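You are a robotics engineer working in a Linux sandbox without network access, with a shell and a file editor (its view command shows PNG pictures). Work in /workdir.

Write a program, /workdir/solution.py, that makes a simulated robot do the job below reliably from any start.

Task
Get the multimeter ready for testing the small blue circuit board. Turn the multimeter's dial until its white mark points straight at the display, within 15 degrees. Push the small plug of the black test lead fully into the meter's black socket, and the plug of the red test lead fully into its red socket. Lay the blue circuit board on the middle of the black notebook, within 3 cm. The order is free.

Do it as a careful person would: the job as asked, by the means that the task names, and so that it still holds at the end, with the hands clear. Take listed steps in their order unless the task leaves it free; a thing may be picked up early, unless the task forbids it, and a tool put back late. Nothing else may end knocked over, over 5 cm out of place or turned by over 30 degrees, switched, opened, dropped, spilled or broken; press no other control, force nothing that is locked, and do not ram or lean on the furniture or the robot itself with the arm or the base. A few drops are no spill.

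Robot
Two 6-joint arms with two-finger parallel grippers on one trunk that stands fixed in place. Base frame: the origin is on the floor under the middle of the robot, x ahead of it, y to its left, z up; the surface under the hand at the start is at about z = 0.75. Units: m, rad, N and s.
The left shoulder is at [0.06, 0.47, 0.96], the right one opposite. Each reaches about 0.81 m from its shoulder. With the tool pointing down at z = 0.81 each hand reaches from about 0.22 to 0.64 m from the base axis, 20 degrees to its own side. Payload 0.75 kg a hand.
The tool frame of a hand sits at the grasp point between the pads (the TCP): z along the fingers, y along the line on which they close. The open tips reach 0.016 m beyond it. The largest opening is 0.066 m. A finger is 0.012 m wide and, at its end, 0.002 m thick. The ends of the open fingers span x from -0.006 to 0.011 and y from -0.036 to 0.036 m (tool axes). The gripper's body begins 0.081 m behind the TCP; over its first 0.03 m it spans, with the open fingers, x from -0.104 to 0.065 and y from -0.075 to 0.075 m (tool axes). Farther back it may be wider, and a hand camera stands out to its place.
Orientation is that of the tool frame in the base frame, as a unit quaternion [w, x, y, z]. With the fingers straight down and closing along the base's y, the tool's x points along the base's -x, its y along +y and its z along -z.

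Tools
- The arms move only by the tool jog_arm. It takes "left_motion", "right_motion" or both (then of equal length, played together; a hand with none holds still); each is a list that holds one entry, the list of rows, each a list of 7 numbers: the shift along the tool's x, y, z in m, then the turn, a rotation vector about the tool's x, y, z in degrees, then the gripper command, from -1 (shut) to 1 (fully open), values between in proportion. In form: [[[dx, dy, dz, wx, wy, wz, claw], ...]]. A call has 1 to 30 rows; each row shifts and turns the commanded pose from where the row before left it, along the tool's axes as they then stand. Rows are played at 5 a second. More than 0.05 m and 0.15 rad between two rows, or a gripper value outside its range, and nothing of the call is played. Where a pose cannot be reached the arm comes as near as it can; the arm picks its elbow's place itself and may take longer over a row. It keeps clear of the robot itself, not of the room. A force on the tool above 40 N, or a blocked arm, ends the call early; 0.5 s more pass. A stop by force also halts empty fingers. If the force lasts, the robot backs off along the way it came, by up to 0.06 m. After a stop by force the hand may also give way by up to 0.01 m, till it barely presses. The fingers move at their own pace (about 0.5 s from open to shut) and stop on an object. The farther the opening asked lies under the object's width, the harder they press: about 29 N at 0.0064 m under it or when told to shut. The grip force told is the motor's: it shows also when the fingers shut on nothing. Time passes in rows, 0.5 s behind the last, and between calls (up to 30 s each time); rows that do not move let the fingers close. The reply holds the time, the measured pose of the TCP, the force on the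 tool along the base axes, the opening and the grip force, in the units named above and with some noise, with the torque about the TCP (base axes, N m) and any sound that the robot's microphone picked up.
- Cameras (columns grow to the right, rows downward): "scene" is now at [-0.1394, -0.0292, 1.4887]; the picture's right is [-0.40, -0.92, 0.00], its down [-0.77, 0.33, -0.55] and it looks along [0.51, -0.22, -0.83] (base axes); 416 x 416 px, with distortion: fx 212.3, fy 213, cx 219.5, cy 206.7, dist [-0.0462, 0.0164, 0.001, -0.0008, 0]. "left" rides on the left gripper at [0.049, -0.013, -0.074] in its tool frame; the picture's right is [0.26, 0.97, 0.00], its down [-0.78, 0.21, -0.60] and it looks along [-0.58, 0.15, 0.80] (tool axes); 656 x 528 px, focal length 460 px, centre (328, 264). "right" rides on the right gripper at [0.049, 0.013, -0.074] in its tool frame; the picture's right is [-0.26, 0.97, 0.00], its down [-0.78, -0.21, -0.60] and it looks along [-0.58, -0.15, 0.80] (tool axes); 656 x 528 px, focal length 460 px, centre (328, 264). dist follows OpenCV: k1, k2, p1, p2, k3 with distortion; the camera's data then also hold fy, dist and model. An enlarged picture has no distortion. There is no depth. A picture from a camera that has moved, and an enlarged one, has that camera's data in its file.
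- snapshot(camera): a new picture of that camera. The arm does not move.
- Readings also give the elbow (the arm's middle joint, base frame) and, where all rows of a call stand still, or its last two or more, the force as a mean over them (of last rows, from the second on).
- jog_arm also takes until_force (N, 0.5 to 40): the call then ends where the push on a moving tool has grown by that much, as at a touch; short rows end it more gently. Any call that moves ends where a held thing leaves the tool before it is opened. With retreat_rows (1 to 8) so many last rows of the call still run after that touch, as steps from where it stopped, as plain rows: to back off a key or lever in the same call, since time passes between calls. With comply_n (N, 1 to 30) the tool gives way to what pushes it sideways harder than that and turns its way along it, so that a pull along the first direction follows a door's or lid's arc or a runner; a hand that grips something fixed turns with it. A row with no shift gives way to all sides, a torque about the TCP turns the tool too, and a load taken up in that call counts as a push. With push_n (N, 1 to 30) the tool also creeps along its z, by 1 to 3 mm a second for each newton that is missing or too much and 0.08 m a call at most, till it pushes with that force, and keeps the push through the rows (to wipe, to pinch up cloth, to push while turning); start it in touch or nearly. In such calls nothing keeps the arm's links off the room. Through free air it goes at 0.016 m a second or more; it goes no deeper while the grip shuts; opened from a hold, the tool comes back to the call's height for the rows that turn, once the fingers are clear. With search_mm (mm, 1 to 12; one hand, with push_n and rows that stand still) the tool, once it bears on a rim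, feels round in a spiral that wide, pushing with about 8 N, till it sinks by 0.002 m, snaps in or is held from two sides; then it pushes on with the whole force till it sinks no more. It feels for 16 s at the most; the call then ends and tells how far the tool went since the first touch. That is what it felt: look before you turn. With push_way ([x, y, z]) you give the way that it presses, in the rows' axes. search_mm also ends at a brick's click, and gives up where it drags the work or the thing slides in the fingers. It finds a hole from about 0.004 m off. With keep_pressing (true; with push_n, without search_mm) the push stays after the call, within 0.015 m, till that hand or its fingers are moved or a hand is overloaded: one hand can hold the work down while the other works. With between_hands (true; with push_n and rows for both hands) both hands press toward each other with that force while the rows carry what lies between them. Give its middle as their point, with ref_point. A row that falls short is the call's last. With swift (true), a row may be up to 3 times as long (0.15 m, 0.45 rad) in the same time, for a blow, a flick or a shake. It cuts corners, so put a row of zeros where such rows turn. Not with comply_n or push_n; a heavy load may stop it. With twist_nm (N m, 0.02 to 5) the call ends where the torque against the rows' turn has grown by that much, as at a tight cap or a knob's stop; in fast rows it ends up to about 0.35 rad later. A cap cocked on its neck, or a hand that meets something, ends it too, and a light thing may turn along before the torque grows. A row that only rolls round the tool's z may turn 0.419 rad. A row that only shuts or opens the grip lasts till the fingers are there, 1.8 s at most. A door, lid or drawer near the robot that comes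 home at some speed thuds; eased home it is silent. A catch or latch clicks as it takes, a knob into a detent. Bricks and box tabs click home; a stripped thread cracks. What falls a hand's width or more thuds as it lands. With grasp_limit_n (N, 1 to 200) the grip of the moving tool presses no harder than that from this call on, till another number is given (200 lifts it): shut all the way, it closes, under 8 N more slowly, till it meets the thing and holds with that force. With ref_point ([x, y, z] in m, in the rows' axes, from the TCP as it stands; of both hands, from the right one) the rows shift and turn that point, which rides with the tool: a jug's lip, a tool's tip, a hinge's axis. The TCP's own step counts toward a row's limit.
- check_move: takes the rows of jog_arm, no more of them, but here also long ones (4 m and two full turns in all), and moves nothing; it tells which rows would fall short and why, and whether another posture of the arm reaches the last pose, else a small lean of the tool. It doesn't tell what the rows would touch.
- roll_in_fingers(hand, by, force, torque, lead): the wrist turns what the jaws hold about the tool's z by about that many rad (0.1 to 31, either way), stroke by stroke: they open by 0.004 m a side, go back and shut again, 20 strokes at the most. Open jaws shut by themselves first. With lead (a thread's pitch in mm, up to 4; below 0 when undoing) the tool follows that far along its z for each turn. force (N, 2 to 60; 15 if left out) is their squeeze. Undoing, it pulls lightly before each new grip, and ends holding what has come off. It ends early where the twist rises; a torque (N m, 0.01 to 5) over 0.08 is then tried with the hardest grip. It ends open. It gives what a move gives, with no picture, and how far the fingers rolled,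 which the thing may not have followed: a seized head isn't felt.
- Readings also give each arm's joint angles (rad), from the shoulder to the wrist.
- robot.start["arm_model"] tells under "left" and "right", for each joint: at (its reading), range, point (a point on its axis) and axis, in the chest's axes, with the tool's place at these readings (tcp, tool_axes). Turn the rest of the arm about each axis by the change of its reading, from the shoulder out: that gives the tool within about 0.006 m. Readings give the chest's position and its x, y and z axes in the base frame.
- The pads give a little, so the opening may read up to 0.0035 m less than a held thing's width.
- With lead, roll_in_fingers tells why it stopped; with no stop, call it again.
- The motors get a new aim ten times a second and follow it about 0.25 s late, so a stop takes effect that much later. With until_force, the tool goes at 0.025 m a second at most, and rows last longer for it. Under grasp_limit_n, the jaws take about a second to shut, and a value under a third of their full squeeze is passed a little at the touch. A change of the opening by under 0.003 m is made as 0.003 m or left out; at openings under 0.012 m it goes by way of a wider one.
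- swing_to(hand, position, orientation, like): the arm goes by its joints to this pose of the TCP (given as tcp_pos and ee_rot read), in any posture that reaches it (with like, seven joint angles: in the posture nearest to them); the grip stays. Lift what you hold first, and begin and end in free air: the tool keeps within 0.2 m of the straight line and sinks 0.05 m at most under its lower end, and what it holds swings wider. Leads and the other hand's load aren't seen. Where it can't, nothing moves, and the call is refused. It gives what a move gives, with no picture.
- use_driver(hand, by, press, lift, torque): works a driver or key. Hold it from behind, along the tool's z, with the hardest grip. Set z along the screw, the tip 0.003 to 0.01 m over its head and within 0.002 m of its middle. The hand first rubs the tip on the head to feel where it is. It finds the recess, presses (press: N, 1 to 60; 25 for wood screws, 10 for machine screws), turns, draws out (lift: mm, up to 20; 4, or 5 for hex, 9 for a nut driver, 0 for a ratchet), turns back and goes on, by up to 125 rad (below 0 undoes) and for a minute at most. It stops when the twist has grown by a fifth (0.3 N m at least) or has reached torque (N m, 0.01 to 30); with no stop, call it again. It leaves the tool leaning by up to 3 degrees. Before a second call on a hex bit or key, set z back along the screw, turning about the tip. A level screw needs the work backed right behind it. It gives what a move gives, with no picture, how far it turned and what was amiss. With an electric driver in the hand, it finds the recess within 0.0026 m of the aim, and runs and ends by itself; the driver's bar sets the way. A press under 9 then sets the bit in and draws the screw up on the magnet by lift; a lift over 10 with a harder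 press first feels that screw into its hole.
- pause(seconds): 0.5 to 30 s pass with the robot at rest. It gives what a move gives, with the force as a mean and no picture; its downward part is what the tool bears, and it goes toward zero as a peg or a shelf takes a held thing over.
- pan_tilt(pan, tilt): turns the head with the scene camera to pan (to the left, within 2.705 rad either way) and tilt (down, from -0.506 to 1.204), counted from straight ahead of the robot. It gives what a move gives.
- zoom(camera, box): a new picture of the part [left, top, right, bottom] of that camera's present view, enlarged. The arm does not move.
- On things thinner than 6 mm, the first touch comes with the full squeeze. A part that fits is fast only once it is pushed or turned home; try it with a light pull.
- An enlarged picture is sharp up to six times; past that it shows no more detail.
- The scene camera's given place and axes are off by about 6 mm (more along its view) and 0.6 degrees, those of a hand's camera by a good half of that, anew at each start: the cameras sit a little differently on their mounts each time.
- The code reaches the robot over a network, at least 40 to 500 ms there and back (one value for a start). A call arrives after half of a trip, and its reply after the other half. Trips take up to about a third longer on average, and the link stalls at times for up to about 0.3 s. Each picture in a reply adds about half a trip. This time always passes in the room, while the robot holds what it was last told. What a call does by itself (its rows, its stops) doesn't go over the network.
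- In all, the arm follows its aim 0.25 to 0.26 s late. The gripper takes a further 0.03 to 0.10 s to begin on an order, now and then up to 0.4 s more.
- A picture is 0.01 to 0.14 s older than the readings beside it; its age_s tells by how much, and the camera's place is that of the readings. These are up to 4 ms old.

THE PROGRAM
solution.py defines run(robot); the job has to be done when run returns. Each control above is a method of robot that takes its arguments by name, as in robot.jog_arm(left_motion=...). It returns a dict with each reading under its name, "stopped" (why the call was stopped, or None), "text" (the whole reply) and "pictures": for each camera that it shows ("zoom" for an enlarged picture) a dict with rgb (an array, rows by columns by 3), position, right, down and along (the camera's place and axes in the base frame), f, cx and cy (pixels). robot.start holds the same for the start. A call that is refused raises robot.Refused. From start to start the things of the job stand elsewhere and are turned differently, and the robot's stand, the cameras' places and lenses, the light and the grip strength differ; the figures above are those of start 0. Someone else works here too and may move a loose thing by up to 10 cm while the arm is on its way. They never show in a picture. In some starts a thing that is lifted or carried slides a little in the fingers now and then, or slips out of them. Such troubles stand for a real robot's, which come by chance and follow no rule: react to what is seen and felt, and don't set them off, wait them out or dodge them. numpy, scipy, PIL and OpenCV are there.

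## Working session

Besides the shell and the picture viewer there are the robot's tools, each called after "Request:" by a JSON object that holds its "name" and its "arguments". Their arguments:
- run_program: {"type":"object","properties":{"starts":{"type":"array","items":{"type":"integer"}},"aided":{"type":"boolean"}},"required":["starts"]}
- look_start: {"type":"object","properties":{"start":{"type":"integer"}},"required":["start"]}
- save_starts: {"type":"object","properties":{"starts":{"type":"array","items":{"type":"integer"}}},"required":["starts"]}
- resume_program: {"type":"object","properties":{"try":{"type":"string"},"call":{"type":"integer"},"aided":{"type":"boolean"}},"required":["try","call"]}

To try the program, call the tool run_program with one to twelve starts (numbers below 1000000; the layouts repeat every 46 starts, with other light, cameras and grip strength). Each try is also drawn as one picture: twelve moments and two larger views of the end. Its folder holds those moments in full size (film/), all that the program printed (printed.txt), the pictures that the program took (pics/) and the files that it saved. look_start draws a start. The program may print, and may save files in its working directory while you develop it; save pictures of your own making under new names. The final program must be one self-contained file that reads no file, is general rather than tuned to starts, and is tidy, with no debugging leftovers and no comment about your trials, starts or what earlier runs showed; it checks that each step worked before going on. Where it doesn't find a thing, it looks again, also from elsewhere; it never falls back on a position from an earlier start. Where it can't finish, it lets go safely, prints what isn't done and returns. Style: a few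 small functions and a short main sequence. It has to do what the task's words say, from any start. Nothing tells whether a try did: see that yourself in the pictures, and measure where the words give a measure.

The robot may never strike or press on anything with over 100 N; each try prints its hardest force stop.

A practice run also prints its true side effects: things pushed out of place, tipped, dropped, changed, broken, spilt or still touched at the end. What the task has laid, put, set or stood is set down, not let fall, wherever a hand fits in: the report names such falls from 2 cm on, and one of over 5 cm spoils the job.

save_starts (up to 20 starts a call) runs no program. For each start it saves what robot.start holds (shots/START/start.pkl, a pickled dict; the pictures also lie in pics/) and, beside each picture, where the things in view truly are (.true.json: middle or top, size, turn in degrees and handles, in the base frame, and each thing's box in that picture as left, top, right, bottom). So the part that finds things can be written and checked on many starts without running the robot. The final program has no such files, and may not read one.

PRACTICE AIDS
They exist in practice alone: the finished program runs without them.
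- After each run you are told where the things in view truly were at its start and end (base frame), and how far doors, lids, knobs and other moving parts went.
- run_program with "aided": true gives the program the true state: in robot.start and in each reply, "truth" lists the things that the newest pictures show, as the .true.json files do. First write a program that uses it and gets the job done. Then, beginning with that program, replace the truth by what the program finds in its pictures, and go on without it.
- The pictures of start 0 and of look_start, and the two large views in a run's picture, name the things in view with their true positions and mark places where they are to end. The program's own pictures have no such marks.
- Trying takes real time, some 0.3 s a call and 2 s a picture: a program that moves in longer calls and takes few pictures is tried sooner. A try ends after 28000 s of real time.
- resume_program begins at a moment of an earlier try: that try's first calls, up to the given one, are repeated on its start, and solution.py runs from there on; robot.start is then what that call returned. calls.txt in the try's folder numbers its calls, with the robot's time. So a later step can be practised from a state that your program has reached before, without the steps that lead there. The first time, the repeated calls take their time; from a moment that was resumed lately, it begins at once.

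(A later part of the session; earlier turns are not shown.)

Request:
{"name": "run_program", "arguments": {"starts": [114,115,116,117,118,120,121,122,123,124,125,106], "aided": true}}

```text
start 114: the program ran to its end; ended at 498 s after 234 calls; force stops 0; side effects: none; picture: runs/074_start114/film.png
truly, at the start (base frame, m): range dial middle [0.351, 0.105, 0.78], turned to 45.0 degrees (shut 0.0, open 270.0); multimeter middle [0.355, 0.104, 0.763], turned -99.0 degrees; test lead plug middle [0.355, -0.009, 0.757], turned -165.0 degrees; salvaged circuit board middle [0.351, -0.103, 0.754], turned 71.0 degrees; notebook middle [0.626, -0.069, 0.756], turned 89.0 degrees; test probe middle [0.391, -0.21, 0.756], turned -90.0 degrees; spare circuit board middle [0.47, -0.19, 0.754], turned -90.0 degrees; test lead middle [0.435, 0.177, 0.753]; test probe middle [0.452, 0.24, 0.755], turned -90.0 degrees; ruler middle [0.526, -0.31, 0.751], turned -90.0 degrees; steel parts dish middle [0.4, -0.43, 0.771], turned -90.0 degrees; glass fuse middle [0.592, -0.253, 0.757], turned -98.0 degrees; small battery middle [0.579, 0.188, 0.759], turned -78.0 degrees; case screw middle [0.602, 0.107, 0.756], turned 50.0 degrees; small battery middle [0.561, 0.246, 0.759], turned -87.0 degrees; power resistor middle [0.586, -0.358, 0.758], turned -84.0 degrees
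truly, at the end (base frame, m): range dial middle [0.35, 0.107, 0.78], turned to 135.0 degrees (shut 0.0, open 270.0); test lead plug middle [0.3, 0.093, 0.784], turned 82.0 degrees; multimeter middle [0.354, 0.107, 0.763], turned -97.0 degrees; test lead plug middle [0.319, 0.095, 0.784], turned 157.0 degrees; salvaged circuit board middle [0.619, -0.065, 0.767], turned 37.0 degrees; notebook middle [0.625, -0.07, 0.756], turned 89.0 degrees; steel parts dish middle [0.4, -0.43, 0.771], turned -90.0 degrees; test probe middle [0.39, -0.21, 0.756], turned -90.0 degrees; test probe middle [0.452, 0.24, 0.755], turned -90.0 degrees; test lead middle [0.422, 0.186, 0.756]; spare circuit board middle [0.47, -0.19, 0.754], turned -90.0 degrees; ruler middle [0.526, -0.31, 0.751], turned -90.0 degrees; small battery middle [0.561, 0.246, 0.759], turned -87.0 degrees; power resistor middle [0.586, -0.358, 0.758], turned -84.0 degrees; glass fuse middle [0.592, -0.253, 0.757], turned -98.0 degrees; small battery middle [0.595, 0.245, 0.759], turned -91.0 degrees
truly, parts that move: range dial turns from 0 (shut) to 270 (open) degrees: 45 at the start, 44.9 to 135.6 on the way, 135 at the end
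All done.
SWING right [  0. -21. -57. -11. 104.  -4.] [ -0. -22. -16. 
PLAN red 0.29 left flip 0 tilt 12 swing -15
PUSH left 0.17 10 True
PLAN black 0.0 right flip 0 tilt 12 swing None
STOPOVER
PLAN black 1.38 left flip 0 tilt 12 swing 90
PUSH left 0.177 18 True

start 115: the program ran to its end; ended at 444 s after 249 calls; force stops 0; side effects: none; picture: runs/074_start115/film.png
truly, at the start (base frame, m): range dial middle [0.269, 0.049, 0.78], turned to 45.0 degrees (shut 0.0, open 270.0); multimeter middle [0.273, 0.048, 0.763], turned -105.0 degrees; salvaged circuit board middle [0.337, -0.051, 0.754], turned -132.0 degrees; notebook middle [0.535, -0.078, 0.756], turned -7.0 degrees; test probe middle [0.352, 0.24, 0.755], turned -90.0 degrees; small battery middle [0.479, 0.188, 0.759], turned -78.0 degrees; small battery middle [0.461, 0.246, 0.759], turned -87.0 degrees; test lead middle [0.35, 0.274, 0.753]; small battery middle [0.495, 0.245, 0.759], turned -91.0 degrees; case screw middle [0.502, 0.108, 0.756], turned 50.0 degrees; small battery middle [0.524, 0.189, 0.759], turned -98.0 degrees; battery tray middle [0.51, 0.22, 0.758], turned -88.0 degrees; case screw middle [0.516, 0.097, 0.756], turned -50.0 degrees; case screw middle [0.529, 0.106, 0.756], turned 5.0 degrees; small battery middle [0.529, 0.245, 0.759], turned -95.0 degrees; screw tray middle [0.525, 0.1, 0.756], turned -94.0 degrees
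truly, at the end (base frame, m): range dial middle [0.269, 0.057, 0.78], turned to 135.0 degrees (shut 0.0, open 270.0); test lead plug middle [0.219, 0.063, 0.784], turned -92.0 degrees; multimeter middle [0.272, 0.056, 0.763], turned -107.0 degrees; test lead plug middle [0.238, 0.053, 0.784], turned 179.0 degrees; salvaged circuit board middle [0.538, -0.074, 0.767], turned -140.0 degrees; notebook middle [0.535, -0.078, 0.756], turned -7.0 degrees; test lead middle [0.321, 0.256, 0.756]; steel parts dish middle [0.3, -0.43, 0.771], turned -90.0 degrees; test probe middle [0.352, 0.24, 0.755], turned -90.0 degrees; test probe middle [0.292, -0.21, 0.756], turned -89.0 degrees; spare circuit board middle [0.37, -0.19, 0.754], turned -90.0 degrees; ruler middle [0.426, -0.31, 0.751], turned -90.0 degrees; computer power button middle [0.455, 0.547, 1.121], slid to -0.0 (shut 0.0, open 0.002); small battery middle [0.461, 0.246, 0.759], turned -87.0 degrees; power resistor middle [0.486, -0.358, 0.758], turned -84.0 degrees; small battery middle [0.495, 0.245, 0.759], turned -91.0 degrees
truly, parts that move: range dial turns from 0 (shut) to 270 (open) degrees: 45 at the start, 44.5 to 135 on the way, 135 at the end; computer power button slides from 0 (shut) to 2 (open) mm: -0 at the start, -0 to -0 on the way, -0 at the end
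All done.
SWING left [-12.  -9.   3.  39.  -5. -44.] [-4. -9.  0.  9. 
PLAN black 1.27 left flip 0 tilt -10 swing 90
STOPOVER
PLAN black 0.71 left flip 0 tilt 12 swing -75
PUSH left 0.096 14 True
PLAN red 0.36 left flip 180 tilt 12 swing 15
PUSH left 0.109 14 True
SWING left [ -2.   1. -35.  -1.  23. -14.] [  0.  -6. -12.

start 116: the program ran to its end; ended at 426 s after 199 calls; force stops 0; side effects: none; picture: runs/074_start116/film.png
truly, at the start (base frame, m): range dial middle [0.425, 0.03, 0.78], turned to 45.0 degrees (shut 0.0, open 270.0); multimeter middle [0.421, 0.028, 0.763], turned 115.0 degrees; salvaged circuit board middle [0.414, -0.077, 0.754], turned -173.0 degrees; notebook middle [0.617, -0.149, 0.756], turned 98.0 degrees; test probe middle [0.342, -0.26, 0.755], turned -90.0 degrees; test lead middle [0.304, 0.122, 0.752]; spare circuit board middle [0.42, -0.24, 0.754], turned -90.0 degrees; test probe middle [0.398, 0.19, 0.755], turned -91.0 degrees; test lead middle [0.247, 0.005, 0.723]; small battery middle [0.529, 0.138, 0.759], turned -78.0 degrees; small battery middle [0.511, 0.196, 0.759], turned -87.0 degrees; ruler middle [0.476, -0.36, 0.751], turned -90.0 degrees; glass fuse middle [0.542, -0.303, 0.757], turned -98.0 degrees; case screw middle [0.552, 0.057, 0.756], turned 50.0 degrees; small battery middle [0.545, 0.195, 0.759], turned -91.0 degrees; case screw middle [0.566, 0.047, 0.756], turned -50.0 degrees
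truly, at the end (base frame, m): range dial middle [0.423, 0.034, 0.78], turned to 135.0 degrees (shut 0.0, open 270.0); test lead plug middle [0.458, 0.072, 0.784], turned -66.0 degrees; multimeter middle [0.419, 0.032, 0.763], turned 116.0 degrees; test lead plug middle [0.442, 0.059, 0.784], turned 26.0 degrees; salvaged circuit board middle [0.607, -0.146, 0.767], turned -150.0 degrees; notebook middle [0.617, -0.149, 0.756], turned 98.0 degrees; test probe middle [0.342, -0.258, 0.755], turned -88.0 degrees; steel parts dish middle [0.35, -0.48, 0.771], turned -90.0 degrees; test probe middle [0.398, 0.19, 0.755], turned -91.0 degrees; spare circuit board middle [0.42, -0.24, 0.754], turned -90.0 degrees; test lead middle [0.342, 0.133, 0.757]; ruler middle [0.476, -0.36, 0.751], turned -90.0 degrees; small battery middle [0.511, 0.196, 0.759], turned -87.0 degrees; glass fuse middle [0.542, -0.303, 0.757], turned -98.0 degrees; power resistor middle [0.536, -0.408, 0.758], turned -84.0 degrees; test lead middle [0.28, 0.02, 0.745]
truly, parts that move: range dial turns from 0 (shut) to 270 (open) degrees: 45 at the start, 44.8 to 135.1 on the way, 135 at the end
All done.
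PLAN black 1.11 left flip 180 tilt 12 swing 90
PUSH left 0.036 10 True
PLAN red 1.71 left flip 180 tilt 2 swing 0
PUSH left 0.023 10 True

start 117: the program ran to its end; ended at 436 s after 223 calls; force stops 0; side effects: none; picture: runs/074_start117/film.png
truly, at the start (base frame, m): range dial middle [0.372, 0.053, 0.78], turned to 45.0 degrees (shut 0.0, open 270.0); multimeter middle [0.376, 0.053, 0.763], turned -93.0 degrees; salvaged circuit board middle [0.415, -0.043, 0.754], turned -22.0 degrees; notebook middle [0.574, 0.001, 0.756], turned 96.0 degrees; test probe middle [0.341, -0.16, 0.756], turned -90.0 degrees; test lead middle [0.34, 0.254, 0.752]; test probe middle [0.402, 0.29, 0.755], turned -89.0 degrees; spare circuit board middle [0.42, -0.14, 0.754], turned -90.0 degrees; small battery middle [0.529, 0.238, 0.759], turned -78.0 degrees; small battery middle [0.511, 0.296, 0.759], turned -87.0 degrees; case screw middle [0.552, 0.157, 0.756], turned 50.0 degrees; small battery middle [0.545, 0.295, 0.759], turned -91.0 degrees; case screw middle [0.566, 0.147, 0.756], turned -50.0 degrees; small battery middle [0.574, 0.239, 0.759], turned -98.0 degrees; battery tray middle [0.56, 0.27, 0.758], turned -88.0 degrees; ruler middle [0.476, -0.26, 0.751], turned -90.0 degrees
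truly, at the end (base frame, m): range dial middle [0.363, 0.059, 0.78], turned to 135.0 degrees (shut 0.0, open 270.0); test lead plug middle [0.309, 0.045, 0.784], turned 36.0 degrees; multimeter middle [0.367, 0.058, 0.763], turned -94.0 degrees; test lead plug middle [0.33, 0.053, 0.784], turned -107.0 degrees; salvaged circuit board middle [0.57, 0.001, 0.767], turned -47.0 degrees; notebook middle [0.574, 0.001, 0.756], turned 96.0 degrees; steel parts dish middle [0.35, -0.38, 0.771], turned -90.0 degrees; test lead middle [0.341, 0.252, 0.756]; test probe middle [0.402, 0.29, 0.755], turned -89.0 degrees; test probe middle [0.342, -0.16, 0.756], turned -89.0 degrees; ruler middle [0.476, -0.26, 0.751], turned -90.0 degrees; small battery middle [0.511, 0.296, 0.759], turned -87.0 degrees; spare circuit board middle [0.42, -0.14, 0.754], turned -90.0 degrees; small battery middle [0.529, 0.238, 0.759], turned -78.0 degrees; small battery middle [0.545, 0.295, 0.759], turned -91.0 degrees; power resistor middle [0.536, -0.308, 0.758], turned -84.0 degrees
truly, parts that move: range dial turns from 0 (shut) to 270 (open) degrees: 45 at the start, 44.3 to 135 on the way, 135 at the end
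All done.
PLAN red 0.63 left flip 180 tilt 12 swing 75
PUSH left 0.106 18 True
PLAN black 0.81 left flip 0 tilt 2 swing 0
PUSH left 0.087 22 False
PUSH left 0.092 18 True

start 118: the program ran to its end; ended at 407 s after 208 calls; force stops 0; side effects: none; picture: runs/074_start118/film.png
truly, at the start (base frame, m): range dial middle [0.36, 0.013, 0.78], turned to 45.0 degrees (shut 0.0, open 270.0); multimeter middle [0.359, 0.017, 0.763], turned 20.0 degrees; test lead plug middle [0.291, 0.174, 0.757], turned -65.0 degrees; salvaged circuit board middle [0.344, -0.12, 0.754], turned -148.0 degrees; notebook middle [0.585, -0.087, 0.756], turned 71.0 degrees; test probe middle [0.35, 0.24, 0.756], turned -90.0 degrees; small battery middle [0.479, 0.188, 0.759], turned -78.0 degrees; case screw middle [0.502, 0.108, 0.756], turned 50.0 degrees; test lead middle [0.285, -0.047, 0.757]; test lead middle [0.329, 0.295, 0.753]; small battery middle [0.461, 0.246, 0.759], turned -87.0 degrees; case screw middle [0.516, 0.097, 0.756], turned -50.0 degrees; case screw middle [0.529, 0.106, 0.756], turned 5.0 degrees; screw tray middle [0.525, 0.1, 0.756], turned -94.0 degrees; small battery middle [0.524, 0.189, 0.759], turned -98.0 degrees; small battery middle [0.495, 0.245, 0.759], turned -91.0 degrees
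truly, at the end (base frame, m): range dial middle [0.358, 0.012, 0.78], turned to 135.0 degrees (shut 0.0, open 270.0); test lead plug middle [0.382, -0.032, 0.784], turned 32.0 degrees; multimeter middle [0.357, 0.016, 0.763], turned 19.0 degrees; test lead plug middle [0.379, -0.011, 0.784], turned -59.0 degrees; salvaged circuit board middle [0.587, -0.083, 0.767], turned -143.0 degrees; notebook middle [0.584, -0.088, 0.756], turned 72.0 degrees; steel parts dish middle [0.3, -0.43, 0.771], turned -90.0 degrees; test probe middle [0.292, -0.21, 0.756], turned -90.0 degrees; test probe middle [0.352, 0.24, 0.755], turned -89.0 degrees; test lead middle [0.351, 0.23, 0.758]; ruler middle [0.426, -0.31, 0.751], turned -90.0 degrees; spare circuit board middle [0.37, -0.19, 0.754], turned -90.0 degrees; small battery middle [0.461, 0.246, 0.759], turned -87.0 degrees; power resistor middle [0.486, -0.358, 0.758], turned -84.0 degrees; glass fuse middle [0.492, -0.252, 0.757], turned -98.0 degrees; small battery middle [0.495, 0.245, 0.759], turned -91.0 degrees
truly, parts that move: range dial turns from 0 (shut) to 270 (open) degrees: 45 at the start, 44.8 to 135 on the way, 135 at the end
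All done.
PLAN black 1.8 right flip 0 tilt -22 swing -75
PUSH right 0.116 14 True
PLAN red 0.51 left flip 180 tilt 12 swing 15
PUSH left 0.047 10 True

start 120: the program ran to its end; ended at 411 s after 203 calls; force stops 0; side effects: none; picture: runs/074_start120/film.png
truly, at the start (base frame, m): range dial middle [0.373, -0.062, 0.78], turned to 45.0 degrees (shut 0.0, open 270.0); multimeter middle [0.377, -0.062, 0.763], turned -95.0 degrees; salvaged circuit board middle [0.401, -0.149, 0.754], turned -53.0 degrees; notebook middle [0.671, -0.138, 0.756], turned -4.0 degrees; test lead middle [0.33, 0.186, 0.752]; test probe middle [0.398, 0.19, 0.755], turned -90.0 degrees; test lead middle [0.243, -0.01, 0.741]; small battery middle [0.529, 0.138, 0.759], turned -78.0 degrees; small battery middle [0.511, 0.196, 0.759], turned -87.0 degrees; case screw middle [0.552, 0.057, 0.756], turned 50.0 degrees; case screw middle [0.566, 0.047, 0.756], turned -50.0 degrees; test probe middle [0.342, -0.26, 0.755], turned -90.0 degrees; small battery middle [0.545, 0.195, 0.759], turned -91.0 degrees; screw tray middle [0.575, 0.05, 0.756], turned -94.0 degrees; case screw middle [0.579, 0.056, 0.756], turned 5.0 degrees; small battery middle [0.574, 0.139, 0.759], turned -98.0 degrees
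truly, at the end (base frame, m): range dial middle [0.369, -0.066, 0.78], turned to 135.0 degrees (shut 0.0, open 270.0); test lead plug middle [0.315, -0.077, 0.784], turned 10.0 degrees; multimeter middle [0.373, -0.067, 0.763], turned -95.0 degrees; test lead plug middle [0.335, -0.071, 0.784], turned -95.0 degrees; salvaged circuit board middle [0.661, -0.136, 0.767], turned -61.0 degrees; notebook middle [0.671, -0.138, 0.756], turned -4.0 degrees; test probe middle [0.342, -0.26, 0.755], turned -90.0 degrees; steel parts dish middle [0.35, -0.48, 0.771], turned -90.0 degrees; test lead middle [0.344, 0.175, 0.754]; spare circuit board middle [0.42, -0.24, 0.754], turned -90.0 degrees; test probe middle [0.398, 0.19, 0.755], turned -90.0 degrees; ruler middle [0.476, -0.36, 0.751], turned -90.0 degrees; glass fuse middle [0.542, -0.303, 0.757], turned -98.0 degrees; small battery middle [0.511, 0.196, 0.759], turned -87.0 degrees; power resistor middle [0.536, -0.408, 0.758], turned -84.0 degrees; small battery middle [0.545, 0.195, 0.759], turned -91.0 degrees
truly, parts that move: range dial turns from 0 (shut) to 270 (open) degrees: 45 at the start, 44.3 to 135 on the way, 135 at the end
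All done.
PLAN black 0.32 right flip 180 tilt 12 swing 15
PUSH right 0.139 10 True
PLAN red 2.3 right flip 180 tilt 12 swing 90
PUSH right 0.07 18 True

start 121: the program ran to its end; ended at 439 s after 220 calls; force stops 0; side effects: salvaged circuit board was let fall 3 cm into its place; picture: runs/074_start121/film.png
truly, at the start (base frame, m): range dial middle [0.29, 0.093, 0.78], turned to 45.0 degrees (shut 0.0, open 270.0); test lead plug middle [0.34, -0.076, 0.757], turned -35.0 degrees; multimeter middle [0.293, 0.096, 0.763], turned -48.0 degrees; salvaged circuit board middle [0.25, -0.046, 0.754], turned -97.0 degrees; notebook middle [0.582, -0.019, 0.756], turned 175.0 degrees; small battery middle [0.479, 0.238, 0.759], turned -78.0 degrees; test lead middle [0.371, 0.295, 0.754]; small battery middle [0.461, 0.296, 0.759], turned -87.0 degrees; test probe middle [0.352, 0.29, 0.755], turned -90.0 degrees; case screw middle [0.502, 0.157, 0.756], turned 50.0 degrees; small battery middle [0.495, 0.295, 0.759], turned -91.0 degrees; small battery middle [0.524, 0.239, 0.759], turned -98.0 degrees; battery tray middle [0.51, 0.27, 0.758], turned -88.0 degrees; case screw middle [0.516, 0.147, 0.756], turned -50.0 degrees; case screw middle [0.529, 0.156, 0.756], turned 5.0 degrees; screw tray middle [0.525, 0.15, 0.756], turned -94.0 degrees
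truly, at the end (base frame, m): range dial middle [0.293, 0.095, 0.78], turned to 135.0 degrees (shut 0.0, open 270.0); test lead plug middle [0.264, 0.047, 0.784], turned 58.0 degrees; multimeter middle [0.295, 0.098, 0.763], turned -47.0 degrees; test lead plug middle [0.281, 0.066, 0.784], turned -139.0 degrees; salvaged circuit board middle [0.57, -0.001, 0.767], turned 136.0 degrees; notebook middle [0.582, -0.019, 0.756], turned 175.0 degrees; steel parts dish middle [0.3, -0.38, 0.771], turned -90.0 degrees; test lead middle [0.346, 0.272, 0.756]; test probe middle [0.352, 0.29, 0.755], turned -90.0 degrees; ruler middle [0.426, -0.26, 0.751], turned -90.0 degrees; spare circuit board middle [0.37, -0.14, 0.754], turned -90.0 degrees; power resistor middle [0.486, -0.308, 0.758], turned -84.0 degrees; test probe middle [0.299, -0.105, 0.755], turned -90.0 degrees; small battery middle [0.479, 0.238, 0.759], turned -78.0 degrees; precision screwdriver middle [0.523, -0.422, 0.756], turned -6.0 degrees; glass fuse middle [0.492, -0.203, 0.757], turned -98.0 degrees
truly, parts that move: range dial turns from 0 (shut) to 270 (open) degrees: 45 at the start, 43.3 to 135 on the way, 135 at the end
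Trouble: the right arm was stopped: stopped in row 6 (right hand): the held thing left the tool; the commanded pose is now the measured one.
All done.
PLAN black 0.4 right flip 180 tilt 12 swing 15
PUSH right 0.078 10 True
PLAN red 0.2 left flip 180 tilt 12 swing 0
PUSH left 0.134 14 True
STOP right [-3.9 -4.3  0. ] 0.042 stopped in row 6 (right ha

start 122: the program ran to its end; ended at 861 s after 530 calls; force stops 0; side effects: none; picture: runs/074_start122/film.png
truly, at the start (base frame, m): range dial middle [0.319, 0.011, 0.78], turned to 45.0 degrees (shut 0.0, open 270.0); multimeter middle [0.315, 0.011, 0.763], turned 84.0 degrees; salvaged circuit board middle [0.374, -0.101, 0.754], turned -84.0 degrees; notebook middle [0.569, -0.165, 0.756], turned -86.0 degrees; spare circuit board middle [0.37, -0.24, 0.754], turned -90.0 degrees; test probe middle [0.29, -0.26, 0.756], turned -90.0 degrees; test probe middle [0.352, 0.19, 0.755], turned -90.0 degrees; test lead middle [0.351, 0.199, 0.753]; small battery middle [0.479, 0.138, 0.759], turned -78.0 degrees; small battery middle [0.461, 0.196, 0.759], turned -87.0 degrees; case screw middle [0.502, 0.057, 0.756], turned 50.0 degrees; glass fuse middle [0.492, -0.303, 0.757], turned -98.0 degrees; ruler middle [0.426, -0.36, 0.751], turned -90.0 degrees; case screw middle [0.516, 0.047, 0.756], turned -50.0 degrees; small battery middle [0.495, 0.195, 0.759], turned -91.0 degrees; small battery middle [0.524, 0.139, 0.759], turned -98.0 degrees
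truly, at the end (base frame, m): range dial middle [0.314, 0.017, 0.78], turned to 135.1 degrees (shut 0.0, open 270.0); test lead plug middle [0.363, 0.02, 0.784], turned 83.0 degrees; multimeter middle [0.31, 0.018, 0.763], turned 83.0 degrees; test lead plug middle [0.345, 0.031, 0.784], turned -41.0 degrees; salvaged circuit board middle [0.374, -0.101, 0.754], turned -84.0 degrees; notebook middle [0.578, -0.104, 0.756], turned -87.0 degrees; test probe middle [0.291, -0.259, 0.755], turned -84.0 degrees; steel parts dish middle [0.3, -0.48, 0.771], turned -90.0 degrees; spare circuit board middle [0.37, -0.24, 0.754], turned -90.0 degrees; test probe middle [0.352, 0.19, 0.755], turned -90.0 degrees; test lead middle [0.351, 0.196, 0.755]; ruler middle [0.426, -0.36, 0.751], turned -90.0 degrees; glass fuse middle [0.492, -0.303, 0.757], turned -98.0 degrees; power resistor middle [0.486, -0.408, 0.758], turned -84.0 degrees; small battery middle [0.461, 0.196, 0.759], turned -87.0 degrees; test lead middle [0.205, -0.096, 0.729]
truly, parts that move: range dial turns from 0 (shut) to 270 (open) degrees: 45 at the start, 44.7 to 135.7 on the way, 135.1 at the end
Trouble: the blue board is not where it was seen.
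Trouble: the blue board is not where it was seen.
Trouble: the blue board is not where it was seen.
Trouble: the blue board is not where it was seen.
Trouble: the blue board is not where it was seen.
Trouble: the blue board is not where it was seen.
Trouble: the blue board is not where it was seen.
Trouble: the blue board is not where it was seen.
Trouble: the blue board is not where it was seen.
Trouble: the blue board is not where it was seen.
Trouble: the blue board is not where it was seen.
Trouble: the blue board is not where it was seen.
Trouble: the blue board is not where it was seen.
Trouble: the blue board is not where it was seen.
Trouble: the blue board is not where it was seen.
Trouble: the blue board is not where it was seen.
Trouble: the blue board is not where it was seen.
Trouble: the blue board is not where it was seen.
Trouble: the blue board is not where it was seen.
Trouble: the blue board is not where it was seen.
Trouble: the blue board is not where it was seen.
Trouble: the blue board is not where it was seen.
Trouble: the blue board is not where it was seen.
Trouble: the blue board is not where it was seen.
Not done: the blue board.
PLAN red 0.41 left flip 180 tilt 12 swing -30
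PUSH left 0.097 18 True
PLAN black 0.0 right flip 0 tilt 12 swing None
STOPOVER
PLAN black 1.98 right flip 180 tilt 12 swing -90
PUSH right 0.041 6 True

start 123: the program ran to its end; ended at 394 s after 223 calls; force stops 0; side effects: none; picture: runs/074_start123/film.png
truly, at the start (base frame, m): range dial middle [0.445, 0.0, 0.78], turned to 45.0 degrees (shut 0.0, open 270.0); test lead plug middle [0.367, -0.088, 0.757], turned -158.0 degrees; multimeter middle [0.445, 0.004, 0.763], turned 1.0 degrees; test lead plug middle [0.401, -0.087, 0.757], turned 75.0 degrees; salvaged circuit board middle [0.389, -0.163, 0.754], turned -116.0 degrees; notebook middle [0.627, -0.144, 0.756], turned -74.0 degrees; spare circuit board middle [0.42, -0.24, 0.754], turned -90.0 degrees; test probe middle [0.342, -0.26, 0.755], turned -90.0 degrees; ruler middle [0.476, -0.36, 0.751], turned -90.0 degrees; glass fuse middle [0.542, -0.303, 0.757], turned -98.0 degrees; test lead middle [0.358, 0.093, 0.752]; steel parts dish middle [0.35, -0.48, 0.771], turned -90.0 degrees; power resistor middle [0.536, -0.408, 0.758], turned -84.0 degrees; blown fuse middle [0.582, -0.304, 0.757], turned -88.0 degrees; test probe middle [0.402, 0.19, 0.756], turned -90.0 degrees; parts tray middle [0.585, -0.37, 0.758], turned -92.0 degrees
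truly, at the end (base frame, m): range dial middle [0.443, -0.002, 0.78], turned to 135.0 degrees (shut 0.0, open 270.0); test lead plug middle [0.459, -0.055, 0.784], turned 94.0 degrees; multimeter middle [0.443, 0.002, 0.763], turned 3.0 degrees; test lead plug middle [0.453, -0.036, 0.784], turned 4.0 degrees; salvaged circuit board middle [0.623, -0.144, 0.767], turned -152.0 degrees; notebook middle [0.626, -0.144, 0.756], turned -74.0 degrees; test probe middle [0.342, -0.26, 0.755], turned -89.0 degrees; steel parts dish middle [0.35, -0.48, 0.771], turned -90.0 degrees; spare circuit board middle [0.42, -0.24, 0.754], turned -90.0 degrees; test probe middle [0.401, 0.19, 0.756], turned -90.0 degrees; ruler middle [0.476, -0.36, 0.751], turned -90.0 degrees; test lead middle [0.365, 0.102, 0.755]; test lead middle [0.273, -0.07, 0.735]; small battery middle [0.511, 0.196, 0.759], turned -87.0 degrees; glass fuse middle [0.542, -0.303, 0.757], turned -98.0 degrees; small battery middle [0.545, 0.195, 0.759], turned -91.0 degrees
truly, parts that move: range dial turns from 0 (shut) to 270 (open) degrees: 45 at the start, 45 to 135 on the way, 135 at the end
All done.
PLAN red 1.31 right flip 180 tilt 32 swing 90
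PUSH right 0.067 6 True
PLAN black 0.0 right flip 0 tilt 12 swing None
STOPOVER
PLAN black 0.8 right flip 180 tilt 22 swing 0
PUSH right 0.057 18 True

start 124: the program ran to its end; ended at 447 s after 219 calls; force stops 0; side effects: none; picture: runs/074_start124/film.png
truly, at the start (base frame, m): range dial middle [0.371, 0.037, 0.78], turned to 45.0 degrees (shut 0.0, open 270.0); test lead plug middle [0.436, -0.148, 0.757], turned 33.0 degrees; multimeter middle [0.37, 0.033, 0.763], turned 162.0 degrees; salvaged circuit board middle [0.445, -0.091, 0.754], turned 40.0 degrees; notebook middle [0.646, -0.135, 0.756], turned -178.0 degrees; test probe middle [0.342, -0.26, 0.755], turned -90.0 degrees; spare circuit board middle [0.42, -0.24, 0.754], turned -90.0 degrees; ruler middle [0.476, -0.36, 0.751], turned -90.0 degrees; glass fuse middle [0.542, -0.303, 0.757], turned -98.0 degrees; test lead middle [0.278, -0.046, 0.747]; test lead middle [0.344, 0.171, 0.756]; blown fuse middle [0.582, -0.304, 0.757], turned -88.0 degrees; steel parts dish middle [0.35, -0.48, 0.771], turned -90.0 degrees; power resistor middle [0.536, -0.408, 0.758], turned -84.0 degrees; test probe middle [0.402, 0.19, 0.755], turned -90.0 degrees; parts tray middle [0.585, -0.37, 0.758], turned -92.0 degrees
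truly, at the end (base frame, m): range dial middle [0.366, 0.038, 0.78], turned to 135.0 degrees (shut 0.0, open 270.0); test lead plug middle [0.358, 0.089, 0.784], turned -15.0 degrees; multimeter middle [0.365, 0.034, 0.763], turned 166.0 degrees; test lead plug middle [0.356, 0.07, 0.784], turned 45.0 degrees; salvaged circuit board middle [0.64, -0.134, 0.767], turned 28.0 degrees; notebook middle [0.646, -0.135, 0.756], turned -178.0 degrees; test probe middle [0.342, -0.26, 0.755], turned -90.0 degrees; test lead middle [0.343, 0.172, 0.758]; steel parts dish middle [0.35, -0.48, 0.771], turned -90.0 degrees; test probe middle [0.402, 0.19, 0.755], turned -90.0 degrees; spare circuit board middle [0.42, -0.24, 0.754], turned -90.0 degrees; ruler middle [0.476, -0.36, 0.751], turned -90.0 degrees; small battery middle [0.511, 0.196, 0.759], turned -87.0 degrees; glass fuse middle [0.542, -0.303, 0.757], turned -98.0 degrees; test lead middle [0.299, 0.007, 0.765]; small battery middle [0.545, 0.195, 0.759], turned -91.0 degrees
truly, parts that move: range dial turns from 0 (shut) to 270 (open) degrees: 45 at the start, 44.7 to 135.2 on the way, 135 at the end
All done.
PLAN red 0.63 left flip 0 tilt -10 swing -30
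PUSH left 0.084 10 True
PLAN black 0.0 right flip 0 tilt 12 swing None
STOPOVER
PLAN black 1.3 left flip 0 tilt 2 swing 90
PUSH left 0.092 10 True

start 125: the program ran to its end; ended at 386 s after 196 calls; force stops 0; side effects: none; picture: runs/074_start125/film.png
truly, at the start (base frame, m): range dial middle [0.413, 0.017, 0.78], turned to 45.0 degrees (shut 0.0, open 270.0); multimeter middle [0.414, 0.021, 0.763], turned -20.0 degrees; salvaged circuit board middle [0.377, -0.169, 0.754], turned -171.0 degrees; notebook middle [0.628, -0.13, 0.756], turned -80.0 degrees; test probe middle [0.341, -0.26, 0.755], turned -90.0 degrees; spare circuit board middle [0.42, -0.24, 0.754], turned -90.0 degrees; test lead middle [0.321, 0.141, 0.752]; test probe middle [0.402, 0.19, 0.755], turned -90.0 degrees; test lead middle [0.25, 0.002, 0.739]; ruler middle [0.476, -0.36, 0.751], turned -90.0 degrees; small battery middle [0.529, 0.138, 0.759], turned -78.0 degrees; small battery middle [0.511, 0.196, 0.759], turned -87.0 degrees; glass fuse middle [0.542, -0.303, 0.757], turned -98.0 degrees; case screw middle [0.552, 0.057, 0.756], turned 50.0 degrees; small battery middle [0.545, 0.195, 0.759], turned -91.0 degrees; case screw middle [0.566, 0.047, 0.756], turned -50.0 degrees
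truly, at the end (base frame, m): range dial middle [0.414, 0.016, 0.78], turned to 135.0 degrees (shut 0.0, open 270.0); test lead plug middle [0.407, -0.038, 0.784], turned 38.0 degrees; multimeter middle [0.415, 0.02, 0.763], turned -19.0 degrees; test lead plug middle [0.415, -0.015, 0.784], turned -78.0 degrees; salvaged circuit board middle [0.63, -0.128, 0.767], turned -146.0 degrees; notebook middle [0.628, -0.13, 0.756], turned -80.0 degrees; test probe middle [0.341, -0.259, 0.755], turned -89.0 degrees; steel parts dish middle [0.35, -0.48, 0.771], turned -90.0 degrees; spare circuit board middle [0.42, -0.24, 0.754], turned -90.0 degrees; test probe middle [0.402, 0.19, 0.755], turned -90.0 degrees; test lead middle [0.349, 0.147, 0.756]; ruler middle [0.476, -0.36, 0.751], turned -90.0 degrees; small battery middle [0.511, 0.196, 0.759], turned -87.0 degrees; glass fuse middle [0.542, -0.303, 0.757], turned -98.0 degrees; power resistor middle [0.536, -0.408, 0.758], turned -84.0 degrees; test lead middle [0.272, -0.014, 0.745]
truly, parts that move: range dial turns from 0 (shut) to 270 (open) degrees: 45 at the start, 44.5 to 135.2 on the way, 135 at the end
All done.
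PLAN black 1.12 right flip 180 tilt 2 swing -30
PUSH right 0.043 14 True
PLAN red 2.09 left flip 180 tilt 12 swing 30
PUSH left 0.024 22 True

start 106: the program ran to its end; ended at 432 s after 203 calls; force stops 0; side effects: none; picture: runs/074_start106/film.png
truly, at the start (base frame, m): range dial middle [0.351, 0.092, 0.78], turned to 45.0 degrees (shut 0.0, open 270.0); multimeter middle [0.351, 0.096, 0.763], turned 7.0 degrees; salvaged circuit board middle [0.249, -0.098, 0.754], turned -24.0 degrees; notebook middle [0.583, -0.069, 0.756], turned -91.0 degrees; test probe middle [0.351, 0.24, 0.756], turned -90.0 degrees; small battery middle [0.479, 0.188, 0.759], turned -78.0 degrees; small battery middle [0.461, 0.246, 0.759], turned -87.0 degrees; small battery middle [0.495, 0.245, 0.759], turned -91.0 degrees; test lead middle [0.287, 0.109, 0.752]; battery tray middle [0.51, 0.22, 0.758], turned -88.0 degrees; small battery middle [0.524, 0.189, 0.759], turned -98.0 degrees; small battery middle [0.529, 0.245, 0.759], turned -95.0 degrees; case screw middle [0.529, 0.106, 0.756], turned 5.0 degrees; screw tray middle [0.525, 0.1, 0.756], turned -94.0 degrees; test probe middle [0.292, -0.21, 0.755], turned -90.0 degrees; spare circuit board middle [0.37, -0.19, 0.754], turned -90.0 degrees
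truly, at the end (base frame, m): range dial middle [0.353, 0.093, 0.78], turned to 135.0 degrees (shut 0.0, open 270.0); test lead plug middle [0.368, 0.044, 0.784], turned 36.0 degrees; multimeter middle [0.352, 0.097, 0.763], turned 7.0 degrees; test lead plug middle [0.37, 0.067, 0.784], turned -84.0 degrees; salvaged circuit board middle [0.584, -0.07, 0.767], turned -144.0 degrees; notebook middle [0.583, -0.069, 0.756], turned -91.0 degrees; steel parts dish middle [0.3, -0.43, 0.771], turned -90.0 degrees; test probe middle [0.351, 0.24, 0.756], turned -90.0 degrees; test probe middle [0.293, -0.17, 0.755], turned -95.0 degrees; spare circuit board middle [0.37, -0.19, 0.754], turned -90.0 degrees; test lead middle [0.29, 0.143, 0.757]; ruler middle [0.426, -0.31, 0.751], turned -90.0 degrees; small battery middle [0.461, 0.246, 0.759], turned -87.0 degrees; power resistor middle [0.486, -0.358, 0.758], turned -84.0 degrees; glass fuse middle [0.492, -0.253, 0.757], turned -98.0 degrees; small battery middle [0.495, 0.245, 0.759], turned -91.0 degrees
truly, parts that move: range dial turns from 0 (shut) to 270 (open) degrees: 45 at the start, 45 to 135.5 on the way, 135 at the end
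All done.
PLAN black 0.83 left flip 180 tilt 2 swing -60
PUSH left 0.066 10 True
PLAN red 2.23 left flip 180 tilt 2 swing 0
PUSH left 0.084 10 True
```

```bash
cd /workdir; cat dev/board.py; grep -n "board\|notebook\|TROUBLE" runs/074_start122/log.txt | cut -c1-200 | head -30; echo; grep -n -A14 "PLAN board" runs/074_start121/log.txt | cut -c1-200 | head -50
```

```text
LEAD_OPENING = 16 * MM


def find_notebook(bench):
    """The notebook's pose in the last view of the desk."""
    score, notebook = spot_body(bench.desk, "dark", frame([0.55, 0, DESK]), NOTEBOOK, yawed(4, 180), 0.28, 3 * MM)
    trace("notebook", round(score, 2), show(notebook))
    if score < 0.6:
        raise Trouble("the notebook was not found")
    return notebook


def find_board(bench):
    """The blue board, on the desk or on the notebook, and the middle of the notebook's cover."""
    for view, hiders in bench.views():
        score, board = spot_body(view, "blue", frame([0.42, 0, DESK]), BOARD, yawed(10, 180), 0.3, 1.5 * MM, hiders)
        trace("board", round(score, 2), show(board))
        if score > 0.4:
            notebook = find_notebook(bench)
            if gap(board[:3, 3], [(notebook, NOTEBOOK[0].max(0))]) < 0:
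                board[:3, 3] = view.on_plane(view.project(board[:3, 3]), frame(COVER * UP)) + COVER * UP
            return board, np.r_[notebook[:2, 3], COVER]
    raise Trouble("the blue board was not found")


def see_board(arm, guess, reach):
    """The board's pose within reach of a guess, and the hand's picture that shows it."""
    view = arm.look()
    score, board = spot_body(view, "blue", guess, BOARD, yawed(4, 180), reach, 0.7 * MM, arm.fingers)
    trace("see board", round(score, 2), show(board))
    keep("board", view, P=board, parts="BOARD")
    if score < 0.33:
        raise Trouble("the blue board is not where it was seen")
    return board, view


def beyond_board(spots):
    """How far points in the board's frame lie outside its edge."""
    return np.max(abs(spots[..., :2]) - BOARD[0].max(0)[:2], -1)


def leads_round(view, board, hiders):
    """The pieces of lead on the board and near it, the inmost first, as points in the board's frame."""
    image, seen = view.plan(raised(board, 2 * MM), (0.05, 0.045), 0.5 * MM, hiders)
    spots = plan_point(image, np.dstack(np.indices(seen.shape)[::-1]), 0.5 * MM)
    red, green, blue = np.moveaxis(np.log(image + 10) - np.median(np.log(image[seen] + 10), 0), -1, 0)
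    black = (green < np.clip(4 * (blue - red) - 0.8, -0.9, -0.25)) & (shade_of(image, "blue") < 0.3)
    mask = np.uint8(seen & (black | (shade_of(image, "red") > 0.5)))
    pieces = cv2.connectedComponents(cv2.erode(mask, np.ones((3, 3))))[1]
    labels = np.unique(pieces[(pieces > 0) & (beyond_board(spots) > 5 * MM)])
    return sorted((spots[pieces == label][::3] for label in labels), key=lambda lead: beyond_board(lead).min())


def course(points):
    """A frame amid some points of a lead, with x along them."""
    along = np.linalg.svd(points - points.mean(0), full_matrices=False)[2][0]
    return level(points.mean(0), np.degrees(np.arctan2(along[1], along[0])))


def pinch(place, yaw, tilt):
    """The tool's pose with the lowest corner of the fingertips at the height of a place."""
    return frame(place + 5 * MM * np.sin(np.radians(abs(tilt))) * UP) @ downward(yaw, tilt) @ frame(-TIP)


def board_grips(bench, arm, board, leads):
    """Costs, poses and openings for taking the board by two edges, and their room from the leads."""
    for quarter, skew, tilt, along in product(range(4), (0, 18, -18, 33, -33), (15, 0, 28, 38), (0, -0.011, 0.011)):
        side, width = turn("z", 90 * quarter) @ frame([along, 0, 0]) @ turn("z", skew), (0.032, 0.042)[quarter % 2]
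        pose, slant = board @ pinch(side[:3, 3], heading(side), tilt), np.radians(abs(skew))
        opening = width / np.cos(slant) + 0.01 * np.tan(slant) + 0.012
        if opening > OPENING or (skew and along) or gap(apply(pose, finger_edges(opening)), bench.blocks[1:]) < 2 * MM:
            continue
        if arm.reaches(pose, bench.blocks) and arm.reaches(raised(pose, 0.03), bench.blocks):
            room = min((gap(lead, [(side, np.array([0, opening / 2, 0]))]) for lead in leads), default=1)
            outward = abs(wrap(heading(board @ side) - arm.bearing(board[:3, 3])))
            cost = 3 * max(1 - room / 0.012, 0) + abs(tilt - 15) / 50 + outward / 400 + 15 * abs(along) + slant
            yield cost + arm.strain(pose), pose, opening, room


def lead_grips(bench, arm, board, lead):
    """Costs and poses for pinching a lead just beside the board."""
    for spot, flip, tilt in product(lead[abs(beyond_board(lead) - 0.016) < 5 * MM][::4], (0, 180), (10, 25)):
        near = lead[norm(lead - spot) < 7 * MM]
        piece = course(near)
        pose = board @ pinch(piece[:3, 3], heading(piece) + flip, tilt)
        fingers = apply(pose, finger_edges(LEAD_OPENING))
        room = min(gap(fingers, bench.blocks[1:]), gap(fingers, [(board, BOARD[0].max(0) + 6 * MM * UP)]))
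        thin = np.all(np.ptp(apply(inverse(piece), near)[:, :2], axis=0) * [-1, 1] < [-8 * MM, 5 * MM])
        if thin and room > 3 * MM and arm.reaches(pose, bench.blocks) and arm.reaches(raised(pose, 0.03), bench.blocks):
            yield beyond_board(spot) / 0.02 + max(1 - room / 0.008, 0) + tilt / 100 + arm.strain(pose), pose


def lead_places(bench, arm, board, lead, pose):
    """Costs and poses for laying the pinched lead down where it runs well past the board."""
    chord = course(lead[beyond_board(lead) < beyond_board(lead).min() + 0.02])
    sockets = apply(bench.meter, SOCKETS["black"])
    for place in bench.free_places(0.012):
        shift = (place - apply(pose, TIP)) * [1, 1, 0]
        aside = apply(inverse(frame(shift) @ board @ chord) @ board, BOARD[0])[:, 1]
        way = np.linspace(0, shift, 5)[:, None] + apply(pose, finger_edges(LEAD_OPENING))
        if max(aside.min(), -aside.max()) > 0.025 and norm(shift) < 0.1 and gap(way, bench.blocks[1:]) > 3 * MM:
            if arm.reaches(frame(shift) @ pose, bench.blocks):
                pull = norm(place - sockets) - norm(place - shift - sockets)
                yield norm(shift) + 2 * max(pull, 0) * bool(bench.seated), frame(shift) @ pose


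def board_places(bench, arm, target, held):
    """Costs and poses for laying the held board down at a target, or a little short of it."""
    for tilt, aside, short in product(range(12, 41, 4), (0, -25, 25), (0, 8 * MM)):
        place = apply(level(target, arm.bearing(target)), [-short, 0, 0])
        pose = pinch(place, arm.bearing(target) + aside, tilt)
        pose = frame((place - apply(pose, held[:3, 3])) * [1, 1, 0]) @ pose
        if arm.reaches(pose, bench.blocks):
            yield tilt / 60 + arm.strain(pose) + 12 * short, pose


def shut_at(arm, pose, opening):
    """Sets the fingertips down at a pose and shuts them."""
    arm.grip(opening)
    arm.settle(raised(pose, 0.01), 1.5 * MM)
    arm.settle(raised(pose, -2 * MM), 2.5 * MM)
    arm.grip(0)


def shift_lead(bench, arm, board, lead):
    """Lifts a lead off the board and lays it aside. Tells whether there was a way to."""
    for _, pose in sorted(lead_grips(bench, arm, board, lead), key=lambda grip: grip[0]):
        for _, place in sorted(lead_places(bench, arm, board, lead, pose), key=lambda option: option[0]):
            trace("PLAN shift", arm.name, show(pose), show(place))
            arm.travel(raised(pose, 0.03), bench.blocks)
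            shut_at(arm, pose, LEAD_OPENING)
            tell(arm, "lead shut"); keep("laid", arm.look())  # dbg
            for goal in (raised(pose, 0.016), raised(place, 0.016), raised(place, 4 * MM)):
                arm.glide(goal)
            keep("laid", arm.look())
            arm.release(LEAD_OPENING)
            return True
    return False


def slide_clear(bench, arm, board, leads, target):
    """Draws the gripped board away from a lead that it could scoop up on its way to the target."""
    spots = np.vstack([np.zeros((0, 3)), *leads])
    ahead = spots[(beyond_board(spots) < 8 * MM) & (spots @ apply(inverse(board), target) > 0)]
    if len(ahead):
        way = board[:3, :3] @ ahead.mean(0)
        clear = frame(2 * MM * UP - 0.02 * way / norm(way)) @ arm.pose
        trace("PLAN slide", np.round(way * 1e3), arm.reaches(clear, bench.blocks))
        if arm.reaches(clear, bench.blocks):
            arm.glide(clear)
            keep("laid", arm.look())


def carry_board(bench, arm, board, leads, pose, opening, target):
    """Grips the board at a pose and sets it down at the target."""
    place, = cheapest(board_places(bench, arm, target, inverse(pose) @ board), "the notebook is out of reach")
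    trace("PLAN board", arm.name, round(opening, 3), round(arm.slack(place), 3), show(pose), show(place))
    arm.travel(raised(pose, 0.03), bench.blocks)
    shut_at(arm, frame(see_board(arm, board, 0.008)[0][:3, 3] - board[:3, 3]) @ pose, opening)
    tell(arm, "board shut")
    arm.expect(25 * MM, 55 * MM, "the blue board")
    slide_clear(bench, arm, board, leads, target)
    arm.rise(0.02)
    keep("laid", arm.look())
    arm.travel(arm.pose_at(arm.lifted(arm.solve(place), place[2, 3] + 0.022)), bench.blocks, 0.6)
    arm.settle(raised(place, -2 * MM), 3 * MM)
    tell(arm, "board laid")
    keep("laid", arm.look())
    arm.release(opening)


def lay_board(bench, may_wait=False):
    """True where the blue board is seen on the notebook's middle; else lays it there, or first
    takes a lead off it. A board that may wait is left alone while a lead is in the way."""
    guess, middle = find_board(bench)
    if norm((middle - guess[:3, 3])[:2]) < 0.02:
        return True
    arm = min(bench.arms, key=lambda arm: max(norm([middle, guess[:3, 3]] - arm.shoulder)))
    board, view = see_board(bench.face(guess[:3, 3], 0.17, arms=[arm]), guess, 0.025)
    leads = leads_round(view, board, arm.fingers)
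    pose, opening, room = cheapest(board_grips(bench, arm, board, leads), "the blue board is out of reach")
    tangled = leads and (room < 5 * MM or beyond_board(leads[0]).min() < -4 * MM)
    trace("PLAN leads", len(leads), round(room, 3), bool(tangled), leads and round(beyond_board(leads[0]).min(), 4))
    if tangled and may_wait:
        return True
    if not (tangled and bench.tries < 4 and shift_lead(bench, arm, board, leads[0])):
        carry_board(bench, arm, board, leads, pose, opening, middle + (board - guess)[:3, 3])
    return False
45:board 0.46 [ 604.5 -295.5  750. ] yaw 90.0 z [0. 0. 1.]
46:notebook 0.91 [ 562. -165.  750.] yaw 92.0 z [0. 0. 1.]
66:see board 0.32 [ 606.6 -320.7  750. ] yaw -94.0 z [0. 0. 1.]
67:keep 14 board
68:TROUBLE the blue board is not where it was seen 
73:board 0.46 [ 604.5 -295.5  750. ] yaw 90.0 z [0. 0. 1.]
74:notebook 0.91 [ 562. -165.  750.] yaw 92.0 z [0. 0. 1.]
76:see board 0.41 [ 599.6 -289.2  750. ] yaw 178.0 z [0. 0. 1.]
77:keep 17 board
79:PLAN board right 0.044 0.06 [ 598.2 -289.1  767.5] yaw 178.0 z [ 0.259 -0.009 -0.966] [ 555.6 -159.6  780.5] yaw -147.9 z [ 0.234  0.146 -0.961]
81:see board 0.25 [ 607.3 -285.7  750. ] yaw 178.0 z [0. 0. 1.]
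82:keep 18 board
83:TROUBLE the blue board is not where it was seen 
88:board 0.46 [ 604.5 -295.5  750. ] yaw 90.0 z [0. 0. 1.]
89:notebook 0.93 [ 574. -102.  750.] yaw 92.0 z [0. 0. 1.]
91:see board 0.35 [ 609.4 -282.2  750. ] yaw 178.0 z [0. 0. 1.]
92:keep 21 board
94:PLAN board right 0.044 0.058 [ 608.  -282.1  767.5] yaw 178.0 z [ 0.259 -0.009 -0.966] [573.7 -92.5 780.7] yaw -143.7 z [ 0.427  0.314 -0.848]
96:see board 0.26 [ 610.1 -289.9  750. ] yaw -90.0 z [0. 0. 1.]
97:keep 22 board
98:TROUBLE the blue board is not where it was seen 
103:board 0.46 [ 604.5 -295.5  750. ] yaw 90.0 z [0. 0. 1.]
104:notebook 0.92 [ 574. -102.  750.] yaw 92.0 z [0. 0. 1.]
106:see board 0.35 [ 610.1 -294.8  750. ] yaw -94.0 z [0. 0. 1.]
107:keep 25 board
109:PLAN board right 0.054 0.065 [ 608.7 -294.7  767.5] yaw 176.0 z [ 0.258 -0.018 -0.966] [ 574.3 -105.1  780.7] yaw -144.6 z [ 0.432  0.307 -0.848]
111:see board 0.28 [ 610.1 -290.6  750. ] yaw -94.0 z [0. 0. 1.]
112:keep 26 board
113:TROUBLE the blue board is not where it was seen 
118:board 0.46 [ 604.5 -297.   750. ] yaw 90.0 z [0. 0. 1.]

212:PLAN board right 0.054 0.042 [247.4 -47.1 767.5] yaw -6.0 z [-0.257  0.027 -0.966] [566.  -21.2 780.3] yaw -138.4 z [ 0.481  0.427 -0.766]
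213-  travel right 0.81 [247.4 -47.1 797.5] yaw -6.0 z [-0.257  0.027 -0.966]
214-see board 0.76 [247.4 -46.9 750. ] yaw 84.0 z [0. 0. 1.]
215-keep 49 board
216-   glide [ 1.  -0.2  0.7] [-0.9  9.3 11.4  5.  -4.2 -8.2]
217-   glide [-0.2 -0.2  0.2] [ 2.6 12.   7.2  4.9 -0.5 -1.1]
218-board shut None [248.4 -47.6 765.5] yaw -5.6 z [-0.258  0.029 -0.966] [-3.7 -8.3  5.4] [0.38, -0.25, -0.08] 0.0409 32.5 []
219-keep 50 laid
220-  travel right 0.81 [566.  -21.2 802.3] yaw -138.4 z [ 0.481  0.427 -0.766]
221-STOP right [-3.9 -4.3  0. ] 0.042 stopped in row 6 (right hand): the held thing left the tool; the commanded pose is now the measured one
222-TROUBLE the right arm was stopped: stopped in row 6 (right hand): the held thing left the tool; the commanded pose is now the measured one 
223-   glide [-2.2 -0.9 -3.1] [ -1.4 -28.9   1.8  -8.6  -0.1   8.4]
224-  travel right 0.81 [ 250. -320. 1000.] yaw -135.0 z [ 0.  0. -1.]
225-keep 51 survey
226-meter 0.57 [296.1  91.2 776. ] yaw -45.0 z [0. 0. 1.] [(array([0.39, 0.38]), array([0.9 , 0.58]))]
```

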